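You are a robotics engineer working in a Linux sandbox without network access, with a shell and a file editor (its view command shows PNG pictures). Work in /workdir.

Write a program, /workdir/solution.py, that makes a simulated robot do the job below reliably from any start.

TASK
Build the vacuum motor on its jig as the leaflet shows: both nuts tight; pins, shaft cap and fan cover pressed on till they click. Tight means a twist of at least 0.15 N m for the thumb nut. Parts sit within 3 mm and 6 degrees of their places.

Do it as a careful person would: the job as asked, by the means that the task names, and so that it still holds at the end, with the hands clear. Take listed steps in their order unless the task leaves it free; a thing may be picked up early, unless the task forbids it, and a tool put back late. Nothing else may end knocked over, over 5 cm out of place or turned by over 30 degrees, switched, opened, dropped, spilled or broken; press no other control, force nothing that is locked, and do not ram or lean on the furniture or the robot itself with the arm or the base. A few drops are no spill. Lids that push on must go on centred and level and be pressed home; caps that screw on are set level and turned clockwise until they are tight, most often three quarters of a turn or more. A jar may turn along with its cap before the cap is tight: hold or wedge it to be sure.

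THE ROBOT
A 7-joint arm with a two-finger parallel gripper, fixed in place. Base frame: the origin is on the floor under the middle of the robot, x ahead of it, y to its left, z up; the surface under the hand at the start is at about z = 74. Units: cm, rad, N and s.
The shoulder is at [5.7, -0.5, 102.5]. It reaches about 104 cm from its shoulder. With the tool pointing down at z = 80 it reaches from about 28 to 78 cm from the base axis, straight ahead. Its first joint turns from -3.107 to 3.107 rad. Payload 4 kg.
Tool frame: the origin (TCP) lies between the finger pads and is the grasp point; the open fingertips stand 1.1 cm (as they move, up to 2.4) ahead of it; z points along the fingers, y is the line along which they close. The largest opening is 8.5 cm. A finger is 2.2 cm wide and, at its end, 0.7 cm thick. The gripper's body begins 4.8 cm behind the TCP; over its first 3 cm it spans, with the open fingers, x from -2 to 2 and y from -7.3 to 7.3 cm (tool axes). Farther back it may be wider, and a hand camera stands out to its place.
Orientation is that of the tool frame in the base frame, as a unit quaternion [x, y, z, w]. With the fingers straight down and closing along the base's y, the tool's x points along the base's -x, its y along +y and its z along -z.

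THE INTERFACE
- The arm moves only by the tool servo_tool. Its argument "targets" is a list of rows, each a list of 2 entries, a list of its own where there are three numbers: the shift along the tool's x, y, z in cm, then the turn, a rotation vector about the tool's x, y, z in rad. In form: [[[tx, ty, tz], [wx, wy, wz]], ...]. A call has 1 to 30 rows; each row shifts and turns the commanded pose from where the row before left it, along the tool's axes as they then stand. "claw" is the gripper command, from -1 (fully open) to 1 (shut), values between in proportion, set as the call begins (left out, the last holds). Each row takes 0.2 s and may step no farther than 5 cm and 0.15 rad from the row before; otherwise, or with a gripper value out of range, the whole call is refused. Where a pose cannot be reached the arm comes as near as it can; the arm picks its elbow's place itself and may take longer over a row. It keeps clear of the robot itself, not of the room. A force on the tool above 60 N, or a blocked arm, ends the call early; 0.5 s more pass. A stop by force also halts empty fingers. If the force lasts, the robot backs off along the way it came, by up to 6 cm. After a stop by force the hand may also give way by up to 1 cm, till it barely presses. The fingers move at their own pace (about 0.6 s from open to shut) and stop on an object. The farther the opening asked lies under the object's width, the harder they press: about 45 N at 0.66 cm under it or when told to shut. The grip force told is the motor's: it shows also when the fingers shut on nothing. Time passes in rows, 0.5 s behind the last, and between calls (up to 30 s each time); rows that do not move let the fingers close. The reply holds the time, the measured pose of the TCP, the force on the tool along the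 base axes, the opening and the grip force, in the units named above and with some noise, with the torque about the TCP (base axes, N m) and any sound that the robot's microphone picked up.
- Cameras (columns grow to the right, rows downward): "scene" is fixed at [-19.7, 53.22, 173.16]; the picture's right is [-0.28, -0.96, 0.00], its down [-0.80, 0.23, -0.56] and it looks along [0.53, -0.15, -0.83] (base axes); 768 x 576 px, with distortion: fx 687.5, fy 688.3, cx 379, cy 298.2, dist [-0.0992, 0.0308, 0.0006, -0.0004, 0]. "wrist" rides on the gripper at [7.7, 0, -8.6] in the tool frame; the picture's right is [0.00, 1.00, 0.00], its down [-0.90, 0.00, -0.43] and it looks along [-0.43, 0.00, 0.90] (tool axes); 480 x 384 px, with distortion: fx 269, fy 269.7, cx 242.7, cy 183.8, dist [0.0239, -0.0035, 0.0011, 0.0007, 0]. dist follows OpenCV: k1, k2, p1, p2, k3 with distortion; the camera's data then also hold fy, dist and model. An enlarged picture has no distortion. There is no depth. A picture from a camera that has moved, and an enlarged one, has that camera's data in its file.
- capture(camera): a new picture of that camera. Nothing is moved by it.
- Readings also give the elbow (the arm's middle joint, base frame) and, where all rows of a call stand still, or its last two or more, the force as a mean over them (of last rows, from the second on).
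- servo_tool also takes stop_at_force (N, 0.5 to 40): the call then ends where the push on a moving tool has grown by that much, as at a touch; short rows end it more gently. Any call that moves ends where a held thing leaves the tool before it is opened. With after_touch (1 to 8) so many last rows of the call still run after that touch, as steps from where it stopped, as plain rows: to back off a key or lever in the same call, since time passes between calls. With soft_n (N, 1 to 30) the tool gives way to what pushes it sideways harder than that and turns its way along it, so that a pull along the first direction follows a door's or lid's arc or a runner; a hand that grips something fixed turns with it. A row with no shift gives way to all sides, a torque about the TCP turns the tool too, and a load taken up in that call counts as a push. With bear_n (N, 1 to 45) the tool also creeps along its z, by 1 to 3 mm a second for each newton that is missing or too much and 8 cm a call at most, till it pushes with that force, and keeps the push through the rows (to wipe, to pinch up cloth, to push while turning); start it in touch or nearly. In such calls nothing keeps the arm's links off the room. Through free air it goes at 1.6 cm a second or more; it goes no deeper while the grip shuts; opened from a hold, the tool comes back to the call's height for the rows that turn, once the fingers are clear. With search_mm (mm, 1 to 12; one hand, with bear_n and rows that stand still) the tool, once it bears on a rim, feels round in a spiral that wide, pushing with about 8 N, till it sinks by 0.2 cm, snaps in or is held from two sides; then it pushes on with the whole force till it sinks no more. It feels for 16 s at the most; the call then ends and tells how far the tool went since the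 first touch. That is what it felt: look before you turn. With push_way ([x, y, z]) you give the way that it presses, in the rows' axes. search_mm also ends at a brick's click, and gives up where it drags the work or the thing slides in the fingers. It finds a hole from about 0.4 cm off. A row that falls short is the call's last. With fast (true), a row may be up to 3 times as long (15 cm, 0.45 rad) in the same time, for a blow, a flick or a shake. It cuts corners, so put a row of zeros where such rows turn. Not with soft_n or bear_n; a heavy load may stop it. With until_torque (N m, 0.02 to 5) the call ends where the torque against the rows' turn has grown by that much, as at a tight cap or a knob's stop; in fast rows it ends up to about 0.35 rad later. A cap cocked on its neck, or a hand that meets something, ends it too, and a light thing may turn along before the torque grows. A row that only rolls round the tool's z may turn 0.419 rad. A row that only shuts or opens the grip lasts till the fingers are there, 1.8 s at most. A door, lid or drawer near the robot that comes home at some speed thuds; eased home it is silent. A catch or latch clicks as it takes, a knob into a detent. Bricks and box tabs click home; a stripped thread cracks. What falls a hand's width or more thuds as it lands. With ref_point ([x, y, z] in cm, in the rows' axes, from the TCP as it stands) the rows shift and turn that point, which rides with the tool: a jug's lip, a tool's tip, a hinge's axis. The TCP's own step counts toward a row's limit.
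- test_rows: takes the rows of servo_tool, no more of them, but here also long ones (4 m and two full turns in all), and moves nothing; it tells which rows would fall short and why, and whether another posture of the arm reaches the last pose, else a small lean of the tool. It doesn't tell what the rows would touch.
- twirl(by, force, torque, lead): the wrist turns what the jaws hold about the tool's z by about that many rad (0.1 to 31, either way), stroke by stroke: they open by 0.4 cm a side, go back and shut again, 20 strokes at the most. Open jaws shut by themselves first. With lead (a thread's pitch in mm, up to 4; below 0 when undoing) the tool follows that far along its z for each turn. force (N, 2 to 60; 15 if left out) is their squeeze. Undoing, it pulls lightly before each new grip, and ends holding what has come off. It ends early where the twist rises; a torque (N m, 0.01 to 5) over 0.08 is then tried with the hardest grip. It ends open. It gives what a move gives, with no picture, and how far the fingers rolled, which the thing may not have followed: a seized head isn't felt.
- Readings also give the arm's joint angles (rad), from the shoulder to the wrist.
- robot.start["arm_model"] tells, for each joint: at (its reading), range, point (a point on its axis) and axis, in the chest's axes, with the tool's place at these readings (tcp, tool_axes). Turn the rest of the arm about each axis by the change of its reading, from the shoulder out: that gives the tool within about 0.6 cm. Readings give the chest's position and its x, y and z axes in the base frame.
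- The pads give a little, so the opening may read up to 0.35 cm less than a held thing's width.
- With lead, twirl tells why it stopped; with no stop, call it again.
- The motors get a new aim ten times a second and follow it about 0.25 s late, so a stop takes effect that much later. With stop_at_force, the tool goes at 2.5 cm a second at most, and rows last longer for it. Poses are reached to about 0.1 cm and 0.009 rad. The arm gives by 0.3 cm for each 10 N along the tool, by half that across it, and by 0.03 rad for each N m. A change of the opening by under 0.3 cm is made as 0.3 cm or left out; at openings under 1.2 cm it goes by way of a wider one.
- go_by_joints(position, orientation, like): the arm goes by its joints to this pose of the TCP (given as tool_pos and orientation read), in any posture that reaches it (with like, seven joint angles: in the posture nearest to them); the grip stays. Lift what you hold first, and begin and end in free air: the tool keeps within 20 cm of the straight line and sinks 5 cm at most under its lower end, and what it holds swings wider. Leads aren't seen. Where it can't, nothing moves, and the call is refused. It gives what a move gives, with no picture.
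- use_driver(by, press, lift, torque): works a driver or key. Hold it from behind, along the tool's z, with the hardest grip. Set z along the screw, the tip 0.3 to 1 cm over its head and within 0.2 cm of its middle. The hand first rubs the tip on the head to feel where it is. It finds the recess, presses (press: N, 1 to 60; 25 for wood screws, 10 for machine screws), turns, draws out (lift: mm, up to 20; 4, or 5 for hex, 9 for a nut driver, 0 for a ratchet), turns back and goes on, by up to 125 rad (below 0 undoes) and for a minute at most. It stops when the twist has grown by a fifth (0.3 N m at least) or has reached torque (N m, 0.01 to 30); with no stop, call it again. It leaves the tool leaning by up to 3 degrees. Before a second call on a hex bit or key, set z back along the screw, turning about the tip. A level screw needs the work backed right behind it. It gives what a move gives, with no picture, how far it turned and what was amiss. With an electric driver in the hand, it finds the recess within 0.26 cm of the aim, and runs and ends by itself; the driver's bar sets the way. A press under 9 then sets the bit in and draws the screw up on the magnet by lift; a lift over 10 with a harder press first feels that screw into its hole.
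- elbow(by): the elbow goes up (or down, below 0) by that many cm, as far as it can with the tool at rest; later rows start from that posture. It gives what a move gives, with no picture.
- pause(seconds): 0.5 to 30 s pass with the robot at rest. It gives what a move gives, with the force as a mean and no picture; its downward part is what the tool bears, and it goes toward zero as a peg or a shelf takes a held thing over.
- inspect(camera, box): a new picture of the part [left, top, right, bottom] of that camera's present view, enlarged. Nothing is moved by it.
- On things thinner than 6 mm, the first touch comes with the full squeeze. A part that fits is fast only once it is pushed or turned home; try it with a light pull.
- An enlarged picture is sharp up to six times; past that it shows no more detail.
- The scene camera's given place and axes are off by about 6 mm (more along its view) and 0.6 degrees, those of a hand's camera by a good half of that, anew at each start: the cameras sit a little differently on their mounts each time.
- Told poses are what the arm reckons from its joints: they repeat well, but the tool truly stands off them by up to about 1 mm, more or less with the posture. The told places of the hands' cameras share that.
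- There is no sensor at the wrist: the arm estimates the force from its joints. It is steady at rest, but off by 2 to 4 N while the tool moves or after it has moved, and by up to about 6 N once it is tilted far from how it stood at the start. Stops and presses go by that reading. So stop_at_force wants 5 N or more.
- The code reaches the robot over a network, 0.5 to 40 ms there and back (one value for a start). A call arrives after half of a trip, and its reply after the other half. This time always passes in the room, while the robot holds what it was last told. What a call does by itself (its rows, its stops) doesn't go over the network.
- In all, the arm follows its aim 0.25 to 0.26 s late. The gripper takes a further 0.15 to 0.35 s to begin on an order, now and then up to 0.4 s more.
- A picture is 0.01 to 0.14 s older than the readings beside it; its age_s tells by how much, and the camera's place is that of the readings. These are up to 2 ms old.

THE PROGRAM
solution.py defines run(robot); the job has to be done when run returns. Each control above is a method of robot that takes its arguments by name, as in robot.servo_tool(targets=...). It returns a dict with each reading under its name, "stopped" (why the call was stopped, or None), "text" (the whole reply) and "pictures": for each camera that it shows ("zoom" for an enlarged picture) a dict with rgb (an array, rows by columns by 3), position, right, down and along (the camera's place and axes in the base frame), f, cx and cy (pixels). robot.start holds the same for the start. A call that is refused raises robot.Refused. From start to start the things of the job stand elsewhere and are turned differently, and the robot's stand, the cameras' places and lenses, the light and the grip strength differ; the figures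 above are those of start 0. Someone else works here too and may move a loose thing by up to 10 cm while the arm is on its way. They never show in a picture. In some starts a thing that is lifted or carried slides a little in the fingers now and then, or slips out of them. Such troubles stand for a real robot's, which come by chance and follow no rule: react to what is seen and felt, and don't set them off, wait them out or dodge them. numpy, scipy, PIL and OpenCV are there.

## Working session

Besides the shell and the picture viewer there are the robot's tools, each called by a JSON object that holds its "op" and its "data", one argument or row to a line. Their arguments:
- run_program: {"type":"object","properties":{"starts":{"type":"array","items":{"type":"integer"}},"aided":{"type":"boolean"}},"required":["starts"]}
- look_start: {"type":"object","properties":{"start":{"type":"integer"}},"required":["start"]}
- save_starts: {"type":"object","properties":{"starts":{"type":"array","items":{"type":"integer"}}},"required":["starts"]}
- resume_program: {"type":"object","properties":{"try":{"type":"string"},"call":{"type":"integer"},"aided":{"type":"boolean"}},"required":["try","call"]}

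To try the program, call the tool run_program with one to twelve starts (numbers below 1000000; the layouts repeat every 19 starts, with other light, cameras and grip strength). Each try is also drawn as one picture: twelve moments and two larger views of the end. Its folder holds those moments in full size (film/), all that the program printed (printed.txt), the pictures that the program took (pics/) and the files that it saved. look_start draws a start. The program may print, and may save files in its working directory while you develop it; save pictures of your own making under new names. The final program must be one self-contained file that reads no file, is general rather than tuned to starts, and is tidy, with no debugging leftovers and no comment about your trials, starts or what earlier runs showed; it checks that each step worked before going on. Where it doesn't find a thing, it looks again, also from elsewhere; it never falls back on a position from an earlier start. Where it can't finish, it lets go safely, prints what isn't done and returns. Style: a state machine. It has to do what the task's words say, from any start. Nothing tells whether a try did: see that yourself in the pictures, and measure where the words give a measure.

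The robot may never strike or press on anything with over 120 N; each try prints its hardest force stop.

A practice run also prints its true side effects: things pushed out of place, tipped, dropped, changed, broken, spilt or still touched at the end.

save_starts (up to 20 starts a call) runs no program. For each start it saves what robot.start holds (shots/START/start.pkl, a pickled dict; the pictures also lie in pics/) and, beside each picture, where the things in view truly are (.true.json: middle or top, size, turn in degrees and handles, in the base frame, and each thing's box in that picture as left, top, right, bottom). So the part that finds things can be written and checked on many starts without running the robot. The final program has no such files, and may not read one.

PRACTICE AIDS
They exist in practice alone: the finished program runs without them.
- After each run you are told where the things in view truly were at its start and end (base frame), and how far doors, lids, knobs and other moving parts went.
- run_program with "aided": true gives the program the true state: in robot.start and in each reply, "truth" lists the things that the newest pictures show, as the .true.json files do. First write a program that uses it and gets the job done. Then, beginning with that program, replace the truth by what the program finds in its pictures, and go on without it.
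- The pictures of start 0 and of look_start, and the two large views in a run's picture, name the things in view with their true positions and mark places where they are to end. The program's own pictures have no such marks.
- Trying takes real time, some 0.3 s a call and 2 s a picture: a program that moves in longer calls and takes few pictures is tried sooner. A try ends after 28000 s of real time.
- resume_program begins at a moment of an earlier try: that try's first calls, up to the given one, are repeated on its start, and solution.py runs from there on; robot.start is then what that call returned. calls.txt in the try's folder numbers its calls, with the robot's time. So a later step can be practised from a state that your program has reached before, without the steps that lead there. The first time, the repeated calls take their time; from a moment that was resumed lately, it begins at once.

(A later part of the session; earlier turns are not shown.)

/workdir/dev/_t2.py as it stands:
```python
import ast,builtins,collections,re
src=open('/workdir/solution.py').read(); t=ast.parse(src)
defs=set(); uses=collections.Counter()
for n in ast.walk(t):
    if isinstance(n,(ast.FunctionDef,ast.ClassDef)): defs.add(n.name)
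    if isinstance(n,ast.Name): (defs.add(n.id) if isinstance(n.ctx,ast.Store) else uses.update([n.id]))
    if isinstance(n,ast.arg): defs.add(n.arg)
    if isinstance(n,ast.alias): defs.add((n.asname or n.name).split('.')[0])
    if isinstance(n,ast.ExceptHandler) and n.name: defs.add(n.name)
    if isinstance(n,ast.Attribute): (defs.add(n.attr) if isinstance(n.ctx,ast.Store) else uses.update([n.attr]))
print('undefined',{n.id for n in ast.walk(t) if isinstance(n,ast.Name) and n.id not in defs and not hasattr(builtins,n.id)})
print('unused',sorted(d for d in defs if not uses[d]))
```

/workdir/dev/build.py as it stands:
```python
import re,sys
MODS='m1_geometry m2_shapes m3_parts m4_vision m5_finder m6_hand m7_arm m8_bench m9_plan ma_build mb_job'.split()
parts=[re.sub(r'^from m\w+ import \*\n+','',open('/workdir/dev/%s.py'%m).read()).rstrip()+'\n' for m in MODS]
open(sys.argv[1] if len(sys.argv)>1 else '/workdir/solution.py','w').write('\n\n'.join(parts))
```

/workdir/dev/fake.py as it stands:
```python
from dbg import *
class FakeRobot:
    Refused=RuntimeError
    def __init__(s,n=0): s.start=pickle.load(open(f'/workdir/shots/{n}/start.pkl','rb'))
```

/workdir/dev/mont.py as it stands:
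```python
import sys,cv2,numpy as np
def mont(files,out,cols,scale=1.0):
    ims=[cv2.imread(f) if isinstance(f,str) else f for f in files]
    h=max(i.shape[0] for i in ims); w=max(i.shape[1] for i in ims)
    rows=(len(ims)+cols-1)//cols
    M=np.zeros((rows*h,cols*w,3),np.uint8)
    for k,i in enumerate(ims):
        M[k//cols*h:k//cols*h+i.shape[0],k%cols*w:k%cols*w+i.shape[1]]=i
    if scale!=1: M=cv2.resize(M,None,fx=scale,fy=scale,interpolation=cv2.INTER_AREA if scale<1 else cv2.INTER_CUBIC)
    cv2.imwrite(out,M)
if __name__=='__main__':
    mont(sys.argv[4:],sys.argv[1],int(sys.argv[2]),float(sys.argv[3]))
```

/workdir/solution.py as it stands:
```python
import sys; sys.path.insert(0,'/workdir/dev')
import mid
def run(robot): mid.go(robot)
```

```bash
cd /workdir; for r in 063_start149 064_start152; do echo == $r; grep -E "^(STATE|PLAN|SAY|PUT|BESIDE|FLIP|CHECK|HUNT|CRASH)" runs/$r/log.txt | cut -c1-170; done; grep -n "force" runs/064_start152/log.txt | grep -v stop_at_force | cut -c1-260 | head
```

```text
== 063_start149
STATE survey #0 [second lock pin] None 
FLIP [0.7204709434399834, 0.0]
BESIDE 1.3828455075082786 -3.5139316190182512
PUT 0 1.373977819569657
STATE grasp #68 [second lock pin] lock pin 
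STATE carry #76 [second lock pin] lock pin 
STATE insert #80 [second lock pin] lock pin 
STATE release #83 [second lock pin] lock pin 
STATE choose #85 [second lock pin] lock pin 
STATE locate #85 [second lock pin] lock pin 
STATE plan #87 [second lock pin] lock pin 
PLAN lock pin -> mat cost 7.79 w 2.60 tilts 0 0 [73.2  1.3 74.6] [37.2 37.2 74.6] cpu 59.0
STATE grasp #87 [second lock pin] lock pin 
STATE carry #98 [second lock pin] lock pin 
STATE insert #100 [second lock pin] lock pin 
STATE release #103 [second lock pin] lock pin 
STATE choose #105 [second lock pin] lock pin 
STATE locate #105 [second lock pin] lock pin 
STATE plan #107 [second lock pin] lock pin 
PLAN lock pin -> socket cost 2.78 w 1.17 tilts 45 45 [37.5 36.1 74.6] [73.8  5.5 75.6] cpu 1.5
STATE grasp #107 [second lock pin] lock pin 
STATE carry #115 [second lock pin] lock pin 
STATE insert #118 [second lock pin] lock pin 
STATE release #121 [second lock pin] lock pin 
STATE check #123 [second lock pin] lock pin 
CHECK stand h 0.02 aside 0.07 tilt 0.008 plan fast False felt inf tries 0
STATE plan #127 [second lock pin] lock pin 
PLAN lock pin -> second lock pin cost 1.09 w 1.17 tilts 0 0 [73.8  5.5 77. ] [57.2 24.2 78.2] cpu 1.9
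STATE grasp #127 [second lock pin] lock pin 
STATE carry #138 [second lock pin] lock pin 
STATE insert #142 [second lock pin] lock pin 
STATE release #146 [second lock pin] lock pin 
STATE check #148 [second lock pin] lock pin 
CHECK second lock pin h 0.62 aside 0.02 tilt 0.012 fasten fast False felt inf tries 0
STATE fasten #152 [second lock pin] lock pin 
STATE press #152 [second lock pin] lock pin 
STATE check #169 [second lock pin] lock pin 
CHECK second lock pin h 0.07 aside 0.02 tilt 0.016 accept fast True felt -0.10 tries 1
STATE accept #173 [second lock pin] lock pin 
SAY second lock pin: done
SAY Not done: fan bracket, upper bearing, first thumb nut, second thumb nut, spacer, impeller, collar, shaft cap, fan cover, inlet seal
== 064_start152
STATE survey #0 [first lock pin] None 
STATE search #86 [first lock pin] None 
HUNT f0095_001 lock pin 9.0 borne 0.00 [0. 0. 0.] yaw 0.0 tilt 0.0 cpu 9
SAY first lock pin: the lock pin doesn't show anywhere
STATE recover #125 [first lock pin] None the lock pin doesn't show anywhere
STATE choose #126 [first lock pin] None 
STATE locate #126 [first lock pin] fan bracket 
STATE plan #128 [first lock pin] fan bracket 
PLAN fan bracket -> mat cost 1.95 w 3.54 tilts 0 0 [23.1 70.  75.5] [22.5 51.  74. ] cpu 39.8
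STATE grasp #128 [first lock pin] fan bracket 
STATE carry #136 [first lock pin] fan bracket 
STATE insert #138 [first lock pin] fan bracket 
STATE release #141 [first lock pin] fan bracket 
STATE choose #143 [first lock pin] fan bracket 
STATE locate #143 [first lock pin] lock pin 
STATE plan #145 [first lock pin] lock pin 
PLAN lock pin -> socket cost 3.36 w 1.17 tilts 30 60 [67.5  5.3 74.6] [59.7 19.7 75.6] cpu 47.9
STATE grasp #145 [first lock pin] lock pin 
STATE carry #153 [first lock pin] lock pin 
STATE insert #159 [first lock pin] lock pin 
STATE release #163 [first lock pin] lock pin 
STATE check #165 [first lock pin] lock pin 
CHECK stand h 0.09 aside 0.11 tilt 0.005 plan fast False felt inf tries 0
STATE plan #169 [first lock pin] lock pin 
PLAN lock pin -> first lock pin cost 0.93 w 1.17 tilts 0 0 [59.6 19.6 77. ] [43.  38.4 78.2] cpu 2.2
STATE grasp #169 [first lock pin] lock pin 
STATE carry #180 [first lock pin] lock pin 
STATE insert #183 [first lock pin] lock pin 
STATE release #187 [first lock pin] lock pin 
STATE check #189 [first lock pin] lock pin 
CHECK first lock pin h 0.69 aside 0.05 tilt 0.011 fasten fast False felt inf tries 0
STATE fasten #194 [first lock pin] lock pin 
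STATE press #194 [first lock pin] lock pin 
STATE check #211 [first lock pin] lock pin 
CHECK first lock pin h 0.10 aside 0.05 tilt 0.005 accept fast True felt 0.39 tries 1
STATE accept #215 [first lock pin] lock pin 
SAY first lock pin: done
STATE choose #215 [second lock pin] lock pin 
STATE search #215 [second lock pin] lock pin 
STATE choose #218 [second lock pin] lock pin 
STATE locate #218 [second lock pin] lock pin 
HUNT f0222_048 lock pin 2.0 borne 0.79 [23.879 62.963 74.51 ] yaw -41.1 tilt 90.4 cpu 4
STATE plan #222 [second lock pin] lock pin 
PLAN lock pin -> mat cost 6.77 w 1.17 tilts 0 0 [24.5 64.1 74.6] [58.5  4.7 74.6] cpu 44.5
STATE grasp #222 [second lock pin] lock pin 
STATE carry #233 [second lock pin] lock pin 
STATE insert #235 [second lock pin] lock pin 
STATE release #238 [second lock pin] lock pin 
STATE choose #240 [second lock pin] lock pin 
STATE locate #240 [second lock pin] lock pin 
STATE plan #242 [second lock pin] lock pin 
PLAN lock pin -> socket cost 2.91 w 1.17 tilts 30 60 [58.5  6.1 74.6] [59.7 19.7 75.6] cpu 1.0
STATE grasp #242 [second lock pin] lock pin 
STATE carry #250 [second lock pin] lock pin 
STATE insert #253 [second lock pin] lock pin 
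STATE release #257 [second lock pin] lock pin 
STATE check #259 [second lock pin] lock pin 
CHECK stand h 0.04 aside 0.12 tilt 0.002 plan fast False felt 0.39 tries 0
STATE plan #265 [second lock pin] lock pin 
PLAN lock pin -> second lock pin cost 1.05 w 1.17 tilts 0 0 [59.6 19.6 77. ] [49.6 31.6 78.2] cpu 2.2
STATE grasp #265 [second lock pin] lock pin 
STATE carry #276 [second lock pin] lock pin 
STATE insert #279 [second lock pin] lock pin 
STATE release #284 [second lock pin] lock pin 
STATE check #286 [second lock pin] lock pin 
CHECK second lock pin h 0.74 aside 0.04 tilt 0.008 fasten fast False felt 0.39 tries 0
STATE fasten #290 [second lock pin] lock pin 
STATE press #290 [second lock pin] lock pin 
STATE check #308 [second lock pin] lock pin 
CHECK second lock pin h 0.12 aside 0.07 tilt 0.004 accept fast True felt -0.08 tries 1
STATE accept #312 [second lock pin] lock pin 
SAY second lock pin: done
SAY Not done: fan bracket, upper bearing, first thumb nut, second thumb nut, spacer, impeller, collar, shaft cap, fan cover, inlet seal
125:   TEXT wrist_force: [-3.1, -1.6, 12.4] / mean force: [-2.13, -0.91, 7.74] / wrist_torque: [0.01, 0.06, 0.06] / grip_force: 36.0
164:   TEXT wrist_force: [-3.8, -3.1, 10.9] / mean force: [-3.08, -2.28, 8.59] / wrist_torque: [-0.06, -0.12, 0.28] / grip_force: 35.1
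195:#208 servo 4  t 975.2 [42.88, 38.27, 83.12] F [-0.9, -1.1, 0.3] o 0.0 q [0.8, 0.7, 0.0, 1.5, -0.0, 0.9, -1.4] stopped in row 4: the force on the tool passed its limit at 60 N (the readings are from after the stop); the commanded pose is now the measured on
278:   TEXT wrist_force: [-2.2, -3.4, 11.1] / mean force: [-1.03, -2.23, 6.5] / wrist_torque: [0.11, 0.15, 0.14] / grip_force: 35.4 / stops so far: 1, the hardest at 60 N
319:   TEXT wrist_force: [-5.2, -2.9, 12.4] / mean force: [-4.82, -2.67, 10.82] / wrist_torque: [-0.02, -0.01, 0.22] / grip_force: 36.1 / stops so far: 1, the hardest at 60 N
321:   TEXT wrist_force: [-0.6, 0.6, 0.8] / mean force: [-2.89, -0.96, 8.04] / wrist_torque: [0.17, -0.03, 0.18] / grip_force: 35.3 / the tool went since the first touch: [-0.13, -0.08, -0.72] / stops so far: 1, the hardest at 60 N / stopped in row 2: it sank 
```

```bash
cd /workdir; sed -n 325,391p runs/060_start149/calls.txt | awk '{printf "%s %s %s | ", $1,$2,$4} END{print ""}'; ls runs/060_start149/pics | wc -l; ls runs/060_start149/pics | tail -150 | head -70 | tr '\n' ' '; cat dev/pp.py
```

```text
325 630.4 servo_tool | 326 631.9 servo_tool | 327 633.1 servo_tool | 328 633.1 inspect | 329 634.1 servo_tool | 330 637.1 servo_tool | 331 637.1 inspect | 332 637.2 inspect | 333 638.5 servo_tool | 334 639.6 servo_tool | 335 641.3 servo_tool | 336 642.8 servo_tool | 337 643.9 servo_tool | 338 645.5 servo_tool | 339 646.8 servo_tool | 340 650.7 servo_tool | 341 650.7 inspect | 342 654.1 servo_tool | 343 654.1 inspect | 344 656.7 servo_tool | 345 658.5 servo_tool | 346 663.1 go_by_joints | 347 667.7 go_by_joints | 348 668.9 servo_tool | 349 670.9 servo_tool | 350 672.0 servo_tool | 351 673.9 servo_tool | 352 675.2 servo_tool | 353 676.5 servo_tool | 354 677.8 servo_tool | 355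 679.1 servo_tool | 356 680.4 servo_tool | 357 681.7 servo_tool | 358 683.2 servo_tool | 359 684.4 servo_tool | 360 685.5 servo_tool | 361 689.2 servo_tool | 362 689.2 inspect | 363 692.2 go_by_joints | 364 695.5 go_by_joints | 365 695.5 inspect | 366 701.5 servo_tool | 367 701.5 inspect | 368 704.3 servo_tool | 369 708.7 go_by_joints | 370 709.8 servo_tool | 371 709.8 inspect | 372 711.6 servo_tool | 373 712.9 servo_tool | 374 714.4 servo_tool | 375 714.4 inspect | 376 715.6 servo_tool | 377 717.5 servo_tool | 378 718.2 servo_tool | 379 719.9 servo_tool | 380 723.2 servo_tool | 381 723.2 inspect | 382 727.5 go_by_joints | 383 731.8 go_by_joints | 384 731.8 inspect | 385 735.3 servo_tool | 386 735.3 inspect | 387 735.3 inspect | 388 738.5 go_by_joints | 389 738.5 inspect | 390 740.9 servo_tool | 391 740.9 inspect | 
282
222_zoom.json 222_zoom.png 229_zoom.json 229_zoom.png 235_zoom.json 235_zoom.png 238_zoom.json 238_zoom.png 242_zoom.json 242_zoom.png 247_zoom.json 247_zoom.png 248_zoom.json 248_zoom.png 256_zoom.json 256_zoom.png 258_zoom.json 258_zoom.png 262_zoom.json 262_zoom.png 265_zoom.json 265_zoom.png 269_zoom.json 269_zoom.png 272_zoom.json 272_zoom.png 273_zoom.json 273_zoom.png 281_zoom.json 281_zoom.png 285_zoom.json 285_zoom.png 288_zoom.json 288_zoom.png 292_zoom.json 292_zoom.png 296_zoom.json 296_zoom.png 299_zoom.json 299_zoom.png 300_zoom.json 300_zoom.png 308_zoom.json 308_zoom.png 310_zoom.json 310_zoom.png 315_zoom.json 315_zoom.png 319_zoom.json 319_zoom.png 323_zoom.json 323_zoom.png 326_zoom.json 326_zoom.png 333_zoom.json 333_zoom.png 338_zoom.json 338_zoom.png 342_zoom.json 342_zoom.png 346_zoom.json 346_zoom.png 347_zoom.json 347_zoom.png 355_zoom.json 355_zoom.png 358_zoom.json 358_zoom.png 364_zoom.json 364_zoom.png """pp.py RUN_DIR FIRST LAST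 [cols scale]: montage of the pictures taken by these calls"""
import sys,glob,cv2,json,numpy as np
from mont import mont
d='/workdir/runs/'+sys.argv[1]; a,b=int(sys.argv[2]),int(sys.argv[3])
calls=[int(l.split()[0]) for l in open(d+'/calls.txt') if l.split() and l.split()[-1]=='inspect']
pics=sorted(glob.glob(d+'/pics/*_zoom.png'),key=lambda f:int(f.split('/')[-1].split('_')[0])); print(len(calls),len(pics))
ims=[]
for c,f in zip(calls,pics):
    if a<=c<=b:
        im=cv2.resize(cv2.imread(f),(480,384)); j=json.load(open(f[:-3]+'json')); print(c,np.round(j['position'],1))
        cv2.putText(im,str(c),(5,25),0,.9,(0,255,255),2); ims.append(im)
mont(ims,'/tmp/v/f.png',int(sys.argv[4]) if len(sys.argv)>4 else 4,float(sys.argv[5]) if len(sys.argv)>5 else .6)
```

```bash
cd /workdir/dev; ./py pp.py 060_start149 341 365 2 1.2; sed -n '/STATE grasp #87/,/STATE carry #98/p' ../runs/063_start149/log.txt | cut -c1-200; sed -n '/STATE press #194/,/STATE check #211/p' ../runs/064_start152/log.txt | cut -c1-150
```

```text
139 139
341 [ 63.8  17.6 100.6]
343 [66.   0.4 91.1]
362 [ 63.9  17.6 100.8]
365 [66.   0.4 91.2]
STATE grasp #87 [second lock pin] lock pin 
#88 servo 1 {'claw': 0.15} t 924.9 [67.69, 1.12, 84.88] F [0.4, -1.0, -0.3] o 3.57 q   
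#89 servo 9  t 927.4 [73.22, 1.28, 80.42] F [0.4, 0.6, 0.1] o 3.57 q   
FIT f0090_011 take lock pin step [-0.03  -0.079  0.001 -0.    -0.    -0.039] borne 0.57 [72.252  2.135 74.58 ] yaw -52.8 tilt 90.0
#91 servo 2 {'stop_at_force': 15} t 929.2 [73.13, 1.22, 78.01] F [-0.9, -0.9, 0.1] o 3.57 q   
#92 servo 5 {'stop_at_force': 12} t 930.7 [73.14, 1.23, 76.48] F [0.7, -0.8, 0.0] o 3.57 q   
#93 servo 1 {'claw': 1.0} t 931.8 [73.15, 1.22, 76.5] F [0.7, -0.9, 0.3] o 2.61 q   
FIT f0094_012 trace lock pin step [-0.154 -0.08   0.001 -0.    -0.    -0.002] borne 0.20 [72.136  2.088 74.559] yaw -70.5 tilt 89.9
FIT f0094_013 trace lock pin step [-0.127  0.005 -0.    -0.    -0.     0.001] borne 0.20 [72.217  2.092 74.633] yaw -66.9 tilt 89.9
FIT f0094_014 trace lock pin step [-0.127  0.005 -0.    -0.    -0.     0.001] borne 0.20 [72.217  2.092 74.633] yaw -66.6 tilt 89.9
#95 servo 12 {'stop_at_force': 7.0} t 934.9 [73.17, 1.2, 77.49] F [-0.6, 0.4, -0.3] o 2.61 q   
#96 servo 2  t 935.8 [73.2, 1.16, 80.52] F [-1.1, -0.7, 0.9] o 2.61 q   
FIT f0097_015 trace lock pin step [ 0.06   0.069 -0.001 -0.    -0.     0.024] borne 0.78 [72.28   2.062 78.647] yaw -48.7 tilt 89.9
FIT f0097_016 trace lock pin step [ 0.069 -0.012  0.    -0.     0.    -0.004] borne 0.80 [72.272  2.058 78.61 ] yaw -174.7 tilt 90.0
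FIT f0097_017 trace lock pin step [ 0.069 -0.01   0.    -0.001  0.    -0.004] borne 0.80 [72.272  2.056 78.609] yaw -53.5 tilt 90.0
#98 servo 2  t 936.8 [73.18, 1.13, 83.5] F [-1.3, -1.5, -0.9] o 2.61 q   
STATE carry #98 [second lock pin] lock pin 
STATE press #194 [first lock pin] lock pin 
#195 servo 1 {'claw': 1.0} t 956.1 [33.87, 44.54, 83.98] F [-0.5, 0.3, -1.5] o 0.0 q   
#196 servo 3  t 957.4 [33.92, 44.56, 91.58] F [-0.8, 1.1, -0.7] o 0.0 q   
#197 go_by 0 {'like': [1.38, 0.88, 0.45, 1.33, 0.1, 1.22, -1.68]} t 959.3 [38.62, 39.95, 85.99] F [-0.6, -0.7, -0.3] o 0.0 q [1.4, 0.9, 0.5, 1.3, 0.1,
#198 go_by 0 {'like': [0.8, 0.64, 0.0, 1.39, 0.0, 1.12, -1.4]} t 961.5 [42.91, 38.33, 91.51] F [0.8, 0.3, 0.8] o 0.0 q [0.8, 0.6, 0.0, 1.4, -0.0, 1.1,
#199 servo 2  t 962.4 [42.9, 38.36, 88.52] F [0.6, -0.4, -0.1] o 0.0 q   
#200 servo 2 {'stop_at_force': 10} t 964.4 [42.97, 38.39, 85.21] F [-1.3, -0.4, 0.3] o 0.0 q   
#201 servo 3 {'stop_at_force': 10} t 965.5 [42.96, 38.4, 84.58] F [-0.8, -0.4, 0.4] o 0.0 q   
#202 servo 7 {'stop_at_force': 8} t 967.3 [43.01, 38.42, 83.7] F [-1.3, -0.6, 0.6] o 0.0 q [0.8, 0.7, 0.0, 1.5, -0.0, 0.9, -1.4] stopped in row 6: the
#203 servo 4  t 968.6 [42.98, 38.38, 83.68] F [-1.5, -0.7, 4.9] o 0.0 q   
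#204 servo 4  t 969.9 [42.98, 38.4, 83.67] F [-1.1, -1.3, 9.8] o 0.0 q   
#205 servo 4  t 971.2 [43.02, 38.43, 83.63] F [-1.0, -1.2, 12.2] o 0.0 q   
#206 servo 4  t 972.6 [43.0, 38.43, 83.57] F [-1.0, -0.9, 15.0] o 0.0 q   
#207 servo 4  t 973.9 [43.01, 38.44, 83.53] F [-1.2, -1.2, 18.1] o 0.0 q   
#208 servo 4  t 975.2 [42.88, 38.27, 83.12] F [-0.9, -1.1, 0.3] o 0.0 q [0.8, 0.7, 0.0, 1.5, -0.0, 0.9, -1.4] stopped in row 4: the force on the tool 
#209 servo 2  t 976.1 [42.91, 38.35, 83.66] F [0.1, -0.5, -1.7] o 0.0 q   
#210 servo 1 {'claw': 0.86} t 977.5 [42.91, 38.35, 83.66] F [0.1, -0.4, -1.8] o 0.59 q   
#211 servo 3  t 978.6 [42.92, 38.37, 88.06] F [0.2, -0.2, -0.2] o 0.59 q   
STATE check #211 [first lock pin] lock pin 
```

View /tmp/v/f.png

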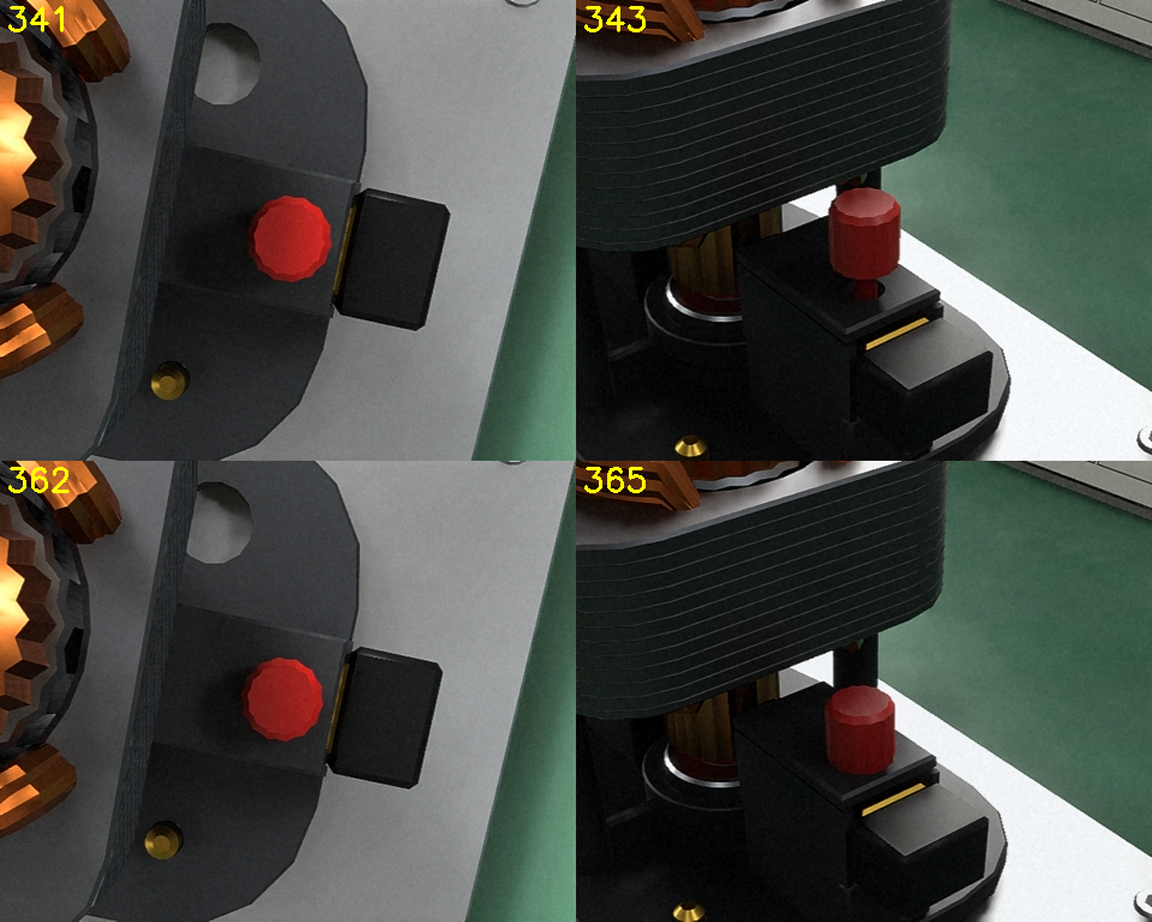

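```bash
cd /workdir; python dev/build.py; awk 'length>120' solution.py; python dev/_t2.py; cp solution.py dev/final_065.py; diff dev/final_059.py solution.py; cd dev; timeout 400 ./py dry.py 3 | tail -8
```

```text
undefined set()
unused ['_', '__init__']
1397,1400c1397,1400
<     def comb(self, kind, point, offset):
<         """Looks for a missing part in ever more thorough ways, and pauses after each: on flat places round the point,
<         if there is one; there again, however faintly it shows; leaning on things there; all over the table."""
<         if point is not None:
---
>     def comb(self, kind, points, offset):
>         """Looks for a missing part in ever more thorough ways, and pauses after each: on flat places round each of
>         the points; there again, however faintly it shows; leaning on things there; all over the table."""
>         for point in points:
1467c1467,1469
<              Grip(5.8, (-0.5, 0.5), (0.3, 1.1), None, shift(-0.5) @ CROSSWISE, flat=True)],
---
>              Grip(5.8, (-0.5, 0.5), (0.3, 1.1), None, shift(-0.5) @ CROSSWISE, flat=True),
>              *[Grip(1.4, (x - 0.4, x + 0.4), (-0.6, 0.6), None, shift(z=0.7) @ ENDWISE, flat=True)
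>                for x in (-2.2, -0.6, 1.6)]],
1684c1686
<     for other in bench.things(but=thing):
---
>     for other in bench.things(but=thing) + bench.ghosts:
1786c1788,1790
<         if not shows(thing, borne):
---
>         if shows(thing, borne):
>             thing.pose = place
>         elif not self.hidden(thing):
1788c1792
<         thing.pose, goal = place, place @ grasp.tool
---
>         goal = thing.pose @ grasp.tool
1794,1797c1798,1820
<         if not -0.38 < arm.opening - grasp.grip.width < 0.28 + 0.1 * grasp.grip.width or not self.trace(thing):
<             arm.open_to(grasp.opening)
<             raise Trouble(f"the fingers did not get the {name}")
<         arm.held, arm.held_width = thing, grasp.grip.width
---
>         if -0.38 < arm.opening - grasp.grip.width < 0.28 + 0.1 * grasp.grip.width:
>             arm.held, arm.held_width = thing, grasp.grip.width
>             if self.trace(thing) or (self.hidden(thing) and self.draw_out(thing)):
>                 return
>         arm.open_to(grasp.opening)
>         raise Trouble(f"the fingers did not get the {name}")
> 
>     def hidden(self, thing):
>         """Whether other things hide much of the part from the hand's camera."""
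>         eye = (self.arm.pose @ self.arm.mount)[:3, 3]
>         return in_sight(thinned(thing.skin, 40), eye, self.bench.things(but=thing)).mean() < 0.6
> 
>     def draw_out(self, thing):
>         """Lifts what the fingers hold out of hiding; tells whether it is the part, and else takes it back down."""
>         arm, start = self.arm, self.arm.aim
>         if self.resists():
>             return False
>         for _ in range(4):
>             arm.rise(3.0)
>             if not self.hidden(thing) and self.trace(thing):
>                 return True
>         arm.move(start, within=0.5, pace=1.0, stop_at_force=8)
>         return False
2059a2083
> HOLLOW = (BRACKET, STATOR, COVER)
2076,2077c2100,2101
<         self.in_the_way = []
<         self.part = self.move = self.lost = self.trouble = None
---
>         self.in_the_way, self.moved_aside, self.leads = [], [], {}
>         self.part = self.move = self.sought = self.trouble = None
2186,2187c2210,2212
<         if self.lost is None or part not in self.bench.tumbled:
<             self.lost = part
---
>         if part.kind not in self.leads or part not in self.bench.tumbled:
>             self.leads[part.kind] = [part.middle]
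>         self.sought = part.kind
2190a2216,2229
>     def uncover(self, kind):
>         """A small part that doesn't show may lie under or in a large one: has the likeliest of those moved aside, and
>         keeps its place free to be searched."""
>         bench, leads = self.bench, self.leads.get(kind, [])
>         clues = np.array(leads + [ghost.middle for ghost in bench.ghosts if ghost.kind is kind])
>         covers = [part for part in bench.loose if part.kind in HOLLOW and part not in self.moved_aside]
>         bench.ghosts.clear()
>         if kind in SMALL and leads and covers:
>             cover = min(covers, key=lambda part: part.distance(clues).min())
>             self.in_the_way.append(cover)
>             self.moved_aside.append(cover)
>             bench.ghosts.append(Thing(cover.kind, cover.pose))
>             leads.insert(0, cover.middle)
> 
2223a2263
>             self.sought = self.todo[0].kind
2229,2233c2269,2275
<         self.bench.merits.pop(self.part, None)
<         if not self.worker.locate(self.part):
<             self.bench.ghosts.append(self.part)
<             return self.lose(self.part)
<         self.lost = None
---
>         bench, part, guessed = self.bench, self.part, self.part in self.bench.tumbled
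>         bench.merits.pop(part, None)
>         if not self.worker.locate(part):
>             bench.ghosts.append(part)
>             return self.lose(part)
>         if guessed and part.kind not in bench.missing:
>             self.leads.pop(part.kind, None)
2241,2243c2283,2284
<         kind = self.lost.kind if self.lost else self.todo[0].kind
<         count = bench.missing.count(kind)
<         for _ in bench.comb(kind, self.lost and self.lost.middle, 0.16 * (self.setbacks % 3)):
---
>         kind, count = self.sought, bench.missing.count(self.sought)
>         for _ in bench.comb(kind, self.leads.get(kind, []), 0.16 * (self.setbacks % 3)):
2248,2249c2289
<         bench.ghosts.clear()
<         self.lost = self.lost if kind is self.todo[0].kind else None
---
>         self.uncover(kind)
3 cpu 136 bad [] missing [] way ['inlet seal', 'bearing', 'lock pin'] | lock pin->mat c8.2 g0.96 w1.2/2.2 t15/15 cpu51 | bearing->mat c1.5 g0.30 w2.5/3.5 t0/0 cpu1 | inlet seal->mat c4.0 g0.38 w0.9/1.9 t30/30 cpu1 | bearing->work c2.5 g0.39 w2.5/3.5 t45/45 cpu15 | fan cover->mat c4.3 g0.28 w4.3/5.3 t60/60 cpu1 | The motor is built.
```

{"op": "run_program", "data": {
  "starts": [155,156,157,158,159,160]
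}}

```text
start 155: the program ran to its end; ended at 1927 s after 881 calls; force stops 0; side effects: none; picture: runs/065_start155/film.png
truly, at the start (base frame, cm): end frame middle [41.1, 36.7, 79.8], turned 160.0 degrees; wound stator middle [30.8, 46.4, 76.3], turned -60.0 degrees; wound rotor middle [75.8, 37.0, 76.0], turned 43.0 degrees; fan bracket middle [38.5, 61.1, 75.5], turned 77.0 degrees; shaft spacer middle [66.1, 20.6, 74.5], turned 78.0 degrees; fan impeller middle [54.4, 49.4, 75.0], turned 136.0 degrees; flanged collar middle [68.4, 5.0, 74.5], turned -15.0 degrees; inlet seal middle [68.6, 41.4, 74.5], turned 4.0 degrees; motor bearing middle [59.1, 23.6, 74.4], turned -151.0 degrees; brush holder middle [47.4, 25.9, 74.7], turned -58.0 degrees; motor bearing middle [86.3, 20.1, 74.4], turned 60.0 degrees; brush holder middle [54.9, 19.5, 74.7], turned -50.0 degrees; shaft cap middle [72.3, 8.4, 74.7], turned -54.0 degrees; fan cover middle [101.8, 21.8, 76.7], turned 7.0 degrees; lock pin middle [59.2, 38.0, 76.0], turned -162.0 degrees; lock pin middle [79.8, 27.0, 74.6], turned 43.0 degrees
truly, at the end (base frame, cm): end frame middle [60.5, 35.0, 81.2], turned 135.0 degrees; wound stator middle [60.5, 35.0, 82.1], turned -45.0 degrees; fan bracket middle [60.4, 35.0, 85.1], turned 135.0 degrees; fan impeller middle [60.5, 35.0, 88.8], turned 121.0 degrees; flanged collar middle [60.4, 35.0, 88.4], turned 1.0 degrees; inlet seal middle [60.5, 35.0, 90.3], turned -67.0 degrees; brush holder middle [63.5, 32.1, 78.5], turned -44.0 degrees; shaft cap middle [60.5, 35.0, 89.9], turned -69.0 degrees; fan cover middle [60.4, 35.0, 88.2], turned 53.0 degrees; lock pin middle [63.8, 31.7, 79.4], turned 59.0 degrees
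end frame: the fingers did not get the lock pin
end frame: done
lower bearing: done
stator: done
rotor: done
first brush holder: the brush holder doesn't show under the fingers
first brush holder: done
second brush holder: done
first lock pin: done
second lock pin: done
fan bracket: done
upper bearing: done
first thumb nut: done
second thumb nut: done
spacer: done
impeller: done
collar: done
shaft cap: done
fan cover: done
inlet seal: done
The motor is built.

start 156: the program ran to its end; ended at 1720 s after 802 calls; force stops 1, the hardest at 60 N; side effects: none; picture: runs/065_start156/film.png
truly, at the start (base frame, cm): end frame middle [38.2, 24.1, 79.8], turned 42.0 degrees; wound stator middle [27.8, 36.6, 76.3], turned -23.0 degrees; wound rotor middle [82.3, -6.7, 76.0], turned -74.0 degrees; fan bracket middle [37.6, 55.9, 75.5], turned -96.0 degrees; shaft spacer middle [48.0, 12.3, 74.5], turned -172.0 degrees; fan impeller middle [49.7, 41.7, 75.0], turned -11.0 degrees; flanged collar middle [81.1, 8.8, 74.5], turned 94.0 degrees; inlet seal middle [66.4, 31.6, 74.5], turned 65.0 degrees; motor bearing middle [52.2, 15.4, 74.4], turned -6.0 degrees; brush holder middle [48.0, 19.9, 74.7], turned 45.0 degrees; motor bearing middle [71.3, 0.1, 74.4], turned -139.0 degrees; brush holder middle [68.9, 18.9, 74.7], turned -22.0 degrees; shaft cap middle [63.6, 2.6, 74.7], turned -165.0 degrees; fan cover middle [97.6, 19.8, 76.7], turned 71.0 degrees; lock pin middle [65.8, -1.3, 74.6], turned -62.0 degrees; lock pin middle [54.2, 40.0, 75.6], turned -12.0 degrees
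truly, at the end (base frame, cm): end frame middle [56.9, 24.4, 81.2], turned -45.0 degrees; wound stator middle [56.9, 24.4, 82.1], turned -45.0 degrees; fan bracket middle [56.9, 24.4, 85.1], turned -45.0 degrees; fan impeller middle [56.9, 24.4, 88.7], turned -27.0 degrees; flanged collar middle [56.9, 24.4, 88.3], turned 112.0 degrees; inlet seal middle [56.9, 24.4, 90.3], turned 23.0 degrees; brush holder middle [59.9, 21.4, 78.5], turned -46.0 degrees; shaft cap middle [56.9, 24.4, 89.9], turned -59.0 degrees; fan cover middle [56.9, 24.4, 88.2], turned 163.0 degrees; lock pin middle [60.2, 21.0, 79.4], turned 178.0 degrees
end frame: done
lower bearing: done
stator: done
rotor: done
first brush holder: done
second brush holder: done
first lock pin: done
second lock pin: done
fan bracket: done
upper bearing: done
first thumb nut: done
second thumb nut: done
spacer: done
impeller: done
collar: done
shaft cap: done
fan cover: done
inlet seal: done
The motor is built.

start 157: the program ran to its end; ended at 1850 s after 847 calls; force stops 0; side effects: none; picture: runs/065_start157/film.png
truly, at the start (base frame, cm): end frame middle [40.3, 43.3, 79.8], turned -19.0 degrees; wound stator middle [44.9, 68.6, 76.3], turned -134.0 degrees; wound rotor middle [40.6, -5.2, 76.0], turned -63.0 degrees; fan bracket middle [70.9, 73.8, 75.5], turned 169.0 degrees; shaft spacer middle [67.9, 28.0, 74.5], turned -65.0 degrees; fan impeller middle [61.2, 54.5, 75.0], turned 4.0 degrees; flanged collar middle [41.0, 2.2, 74.5], turned 62.0 degrees; inlet seal middle [66.6, 21.4, 74.5], turned 177.0 degrees; motor bearing middle [71.6, -4.4, 74.4], turned 69.0 degrees; brush holder middle [34.2, 25.7, 74.7], turned 48.0 degrees; motor bearing middle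 [35.6, 12.0, 74.4], turned 85.0 degrees; brush holder middle [67.0, 37.6, 74.7], turned 55.0 degrees; shaft cap middle [60.9, 11.8, 74.7], turned 145.0 degrees; fan cover middle [55.0, -15.4, 76.7], turned 93.0 degrees; lock pin middle [53.4, 35.7, 76.0], turned 57.0 degrees; lock pin middle [37.6, 32.0, 74.6], turned -56.0 degrees
truly, at the end (base frame, cm): end frame middle [52.5, 32.0, 81.2], turned 89.0 degrees; wound stator middle [52.5, 32.0, 82.1], turned 89.0 degrees; wound rotor middle [52.5, 32.0, 82.9], turned 45.0 degrees; fan bracket middle [52.5, 32.0, 85.1], turned 89.0 degrees; fan impeller middle [52.5, 32.0, 88.7], turned -12.0 degrees; flanged collar middle [52.5, 32.0, 88.3], turned 78.0 degrees; inlet seal middle [52.5, 32.0, 90.3], turned 176.0 degrees; motor bearing middle [52.5, 32.0, 76.8], turned -51.0 degrees; brush holder middle [52.5, 36.1, 78.5], turned 89.0 degrees; shaft cap middle [52.5, 32.0, 89.9], turned -59.0 degrees; fan cover middle [52.5, 32.0, 88.2], turned 138.0 degrees; lock pin middle [52.5, 36.7, 79.4], turned -156.0 degrees
end frame: done
lower bearing: done
stator: done
rotor: done
first brush holder: done
second brush holder: done
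first lock pin: done
second lock pin: done
fan bracket: done
upper bearing: done
first thumb nut: done
second thumb nut: done
spacer: done
impeller: done
collar: done
shaft cap: done
fan cover: done
inlet seal: done
The motor is built.

start 158: the program ran to its end; ended at 1805 s after 815 calls; force stops 0; side effects: none; picture: runs/065_start158/film.png
truly, at the start (base frame, cm): end frame middle [29.5, 28.7, 79.8], turned -82.0 degrees; wound stator middle [21.8, 43.7, 76.3], turned 46.0 degrees; wound rotor middle [78.1, -6.7, 76.0], turned 58.0 degrees; fan bracket middle [28.3, 59.2, 75.5], turned -54.0 degrees; shaft spacer middle [69.0, 14.1, 74.5], turned -78.0 degrees; fan impeller middle [40.5, 42.8, 75.0], turned -50.0 degrees; flanged collar middle [64.0, -1.7, 74.5], turned 62.0 degrees; inlet seal middle [56.7, 33.0, 74.5], turned 150.0 degrees; motor bearing middle [58.3, -5.6, 74.4], turned -5.0 degrees; brush holder middle [44.2, 17.8, 74.7], turned 125.0 degrees; motor bearing middle [37.5, 17.9, 74.4], turned 29.0 degrees; brush holder middle [67.3, 24.6, 74.7], turned 60.0 degrees; shaft cap middle [47.0, 4.0, 74.7], turned -14.0 degrees; fan cover middle [89.0, 14.7, 76.7], turned -141.0 degrees; lock pin middle [78.7, -13.7, 74.6], turned 19.0 degrees; lock pin middle [71.3, -8.4, 74.6], turned -167.0 degrees
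truly, at the end (base frame, cm): end frame middle [46.3, 27.9, 81.2], turned 135.0 degrees; wound stator middle [46.3, 27.9, 82.1], turned -45.0 degrees; fan bracket middle [46.3, 27.9, 85.1], turned -45.0 degrees; fan impeller middle [46.4, 27.9, 88.7], turned -65.0 degrees; flanged collar middle [46.3, 27.9, 88.3], turned 116.0 degrees; inlet seal middle [46.3, 27.9, 90.3], turned 120.0 degrees; brush holder middle [49.3, 25.0, 78.5], turned -45.0 degrees; shaft cap middle [46.4, 27.9, 89.9], turned -27.0 degrees; fan cover middle [46.3, 27.9, 88.2], turned -112.0 degrees; lock pin middle [49.7, 24.6, 79.4], turned -164.0 degrees
end frame: done
lower bearing: done
stator: done
rotor: done
first brush holder: done
second brush holder: done
first lock pin: done
second lock pin: done
fan bracket: done
upper bearing: done
first thumb nut: done
second thumb nut: done
spacer: done
impeller: done
collar: done
shaft cap: the shaft cap left the fingers
shaft cap: done
fan cover: done
inlet seal: done
The motor is built.

start 159: the program ran to its end; ended at 1926 s after 894 calls; force stops 0; side effects: none; picture: runs/065_start159/film.png
truly, at the start (base frame, cm): end frame middle [40.7, 26.3, 79.8], turned -47.0 degrees; wound stator middle [26.5, 36.6, 76.3], turned -81.0 degrees; wound rotor middle [56.8, 3.5, 76.0], turned -47.0 degrees; fan bracket middle [43.3, 57.0, 75.5], turned 91.0 degrees; shaft spacer middle [45.4, 15.6, 74.5], turned -107.0 degrees; fan impeller middle [54.5, 36.1, 75.0], turned 154.0 degrees; flanged collar middle [88.2, -10.7, 74.5], turned 7.0 degrees; inlet seal middle [60.7, 1.0, 74.5], turned 92.0 degrees; motor bearing middle [35.4, 19.2, 74.4], turned -27.0 degrees; brush holder middle [72.5, 28.5, 74.7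], turned 49.0 degrees; motor bearing middle [77.5, -12.6, 74.4], turned 158.0 degrees; brush holder middle [46.7, 11.6, 74.7], turned -99.0 degrees; shaft cap middle [70.6, 21.1, 74.7], turned 142.0 degrees; fan cover middle [104.8, 12.7, 76.7], turned -119.0 degrees; lock pin middle [66.2, 33.2, 74.6], turned 177.0 degrees; lock pin middle [69.8, 13.1, 74.6], turned -156.0 degrees
truly, at the end (base frame, cm): end frame middle [60.5, 20.9, 81.2], turned -45.0 degrees; wound stator middle [60.5, 20.9, 82.1], turned -45.0 degrees; wound rotor middle [60.5, 21.0, 82.9], turned -37.0 degrees; fan bracket middle [60.4, 20.9, 85.1], turned 135.0 degrees; fan impeller middle [60.5, 21.0, 88.7], turned 139.0 degrees; flanged collar middle [60.5, 20.9, 88.3], turned 22.0 degrees; inlet seal middle [60.5, 21.0, 90.3], turned 64.0 degrees; motor bearing middle [60.5, 21.0, 76.8], turned 47.0 degrees; brush holder middle [63.4, 18.0, 78.5], turned -45.0 degrees; shaft cap middle [60.5, 21.0, 89.9], turned 136.0 degrees; fan cover middle [60.4, 20.9, 88.2], turned -60.0 degrees; lock pin middle [63.8, 17.6, 79.4], turned 43.0 degrees
end frame: done
lower bearing: done
stator: done
rotor: done
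first brush holder: done
second brush holder: done
first lock pin: done
second lock pin: done
fan bracket: done
upper bearing: done
first thumb nut: done
second thumb nut: done
spacer: done
impeller: done
collar: done
shaft cap: done
fan cover: done
inlet seal: done
The motor is built.

start 160: the program ran to its end; ended at 1749 s after 825 calls; force stops 1, the hardest at 60 N; side effects: none; picture: runs/065_start160/film.png
truly, at the start (base frame, cm): end frame middle [21.8, 35.1, 79.8], turned -52.0 degrees; wound stator middle [13.9, 49.5, 76.3], turned 121.0 degrees; wound rotor middle [57.4, 15.9, 76.0], turned -65.0 degrees; fan bracket middle [39.4, 61.6, 75.5], turned 46.0 degrees; shaft spacer middle [38.8, 30.4, 74.5], turned 107.0 degrees; fan impeller middle [52.0, 39.0, 75.0], turned -68.0 degrees; flanged collar middle [57.0, 28.1, 74.5], turned 137.0 degrees; inlet seal middle [71.7, 15.5, 74.5], turned 10.0 degrees; motor bearing middle [57.1, 1.5, 74.4], turned -22.0 degrees; brush holder middle [39.6, 44.5, 74.7], turned 43.0 degrees; motor bearing middle [62.5, -4.3, 74.4], turned 73.0 degrees; brush holder middle [51.4, 7.8, 74.7], turned -107.0 degrees; shaft cap middle [68.5, 24.3, 74.7], turned -144.0 degrees; fan cover middle [89.6, 5.5, 76.7], turned 162.0 degrees; lock pin middle [32.8, 24.7, 74.6], turned 73.0 degrees; lock pin middle [38.7, 10.8, 74.6], turned -162.0 degrees
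truly, at the end (base frame, cm): end frame middle [49.9, 24.4, 81.2], turned 135.0 degrees; wound stator middle [49.9, 24.4, 82.1], turned 135.0 degrees; fan bracket middle [49.8, 24.4, 85.1], turned -45.0 degrees; fan impeller middle [49.9, 24.4, 88.7], turned -83.0 degrees; flanged collar middle [49.9, 24.4, 88.3], turned 137.0 degrees; inlet seal middle [49.8, 24.4, 90.3], turned 27.0 degrees; motor bearing middle [49.8, 24.4, 76.8], turned 50.0 degrees; brush holder middle [52.8, 21.5, 78.5], turned -45.0 degrees; shaft cap middle [49.8, 24.4, 89.9], turned -61.0 degrees; fan cover middle [49.8, 24.4, 88.2], turned -169.0 degrees; lock pin middle [53.2, 21.1, 79.4], turned 44.0 degrees
end frame: done
lower bearing: done
stator: done
rotor: done
first brush holder: done
second brush holder: done
first lock pin: done
second lock pin: done
fan bracket: done
upper bearing: done
first thumb nut: done
second thumb nut: done
spacer: done
impeller: done
collar: done
shaft cap: done
fan cover: done
inlet seal: done
The motor is built.
```

```bash
cd /workdir; cmp solution.py dev/final_065.py && echo same; cd dev; cat > _t.py <<'EOF'
import cv2,sys,numpy as np
ims=[cv2.imread('/workdir/runs/%s_start%s/film.png'%(sys.argv[1],s))[600:] for s in sys.argv[2:]]
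ims=[np.hstack([im[:,50:590],im[:,710:1210]]) for im in ims]
rows=[np.hstack(ims[k:k+2]) for k in range(0,len(ims),2)]
cv2.imwrite('/tmp/v/f.png',np.vstack(rows))
EOF
mkdir -p /tmp/v; ./py _t.py 065 155 156 157 158 159 160
```

```text
same
```

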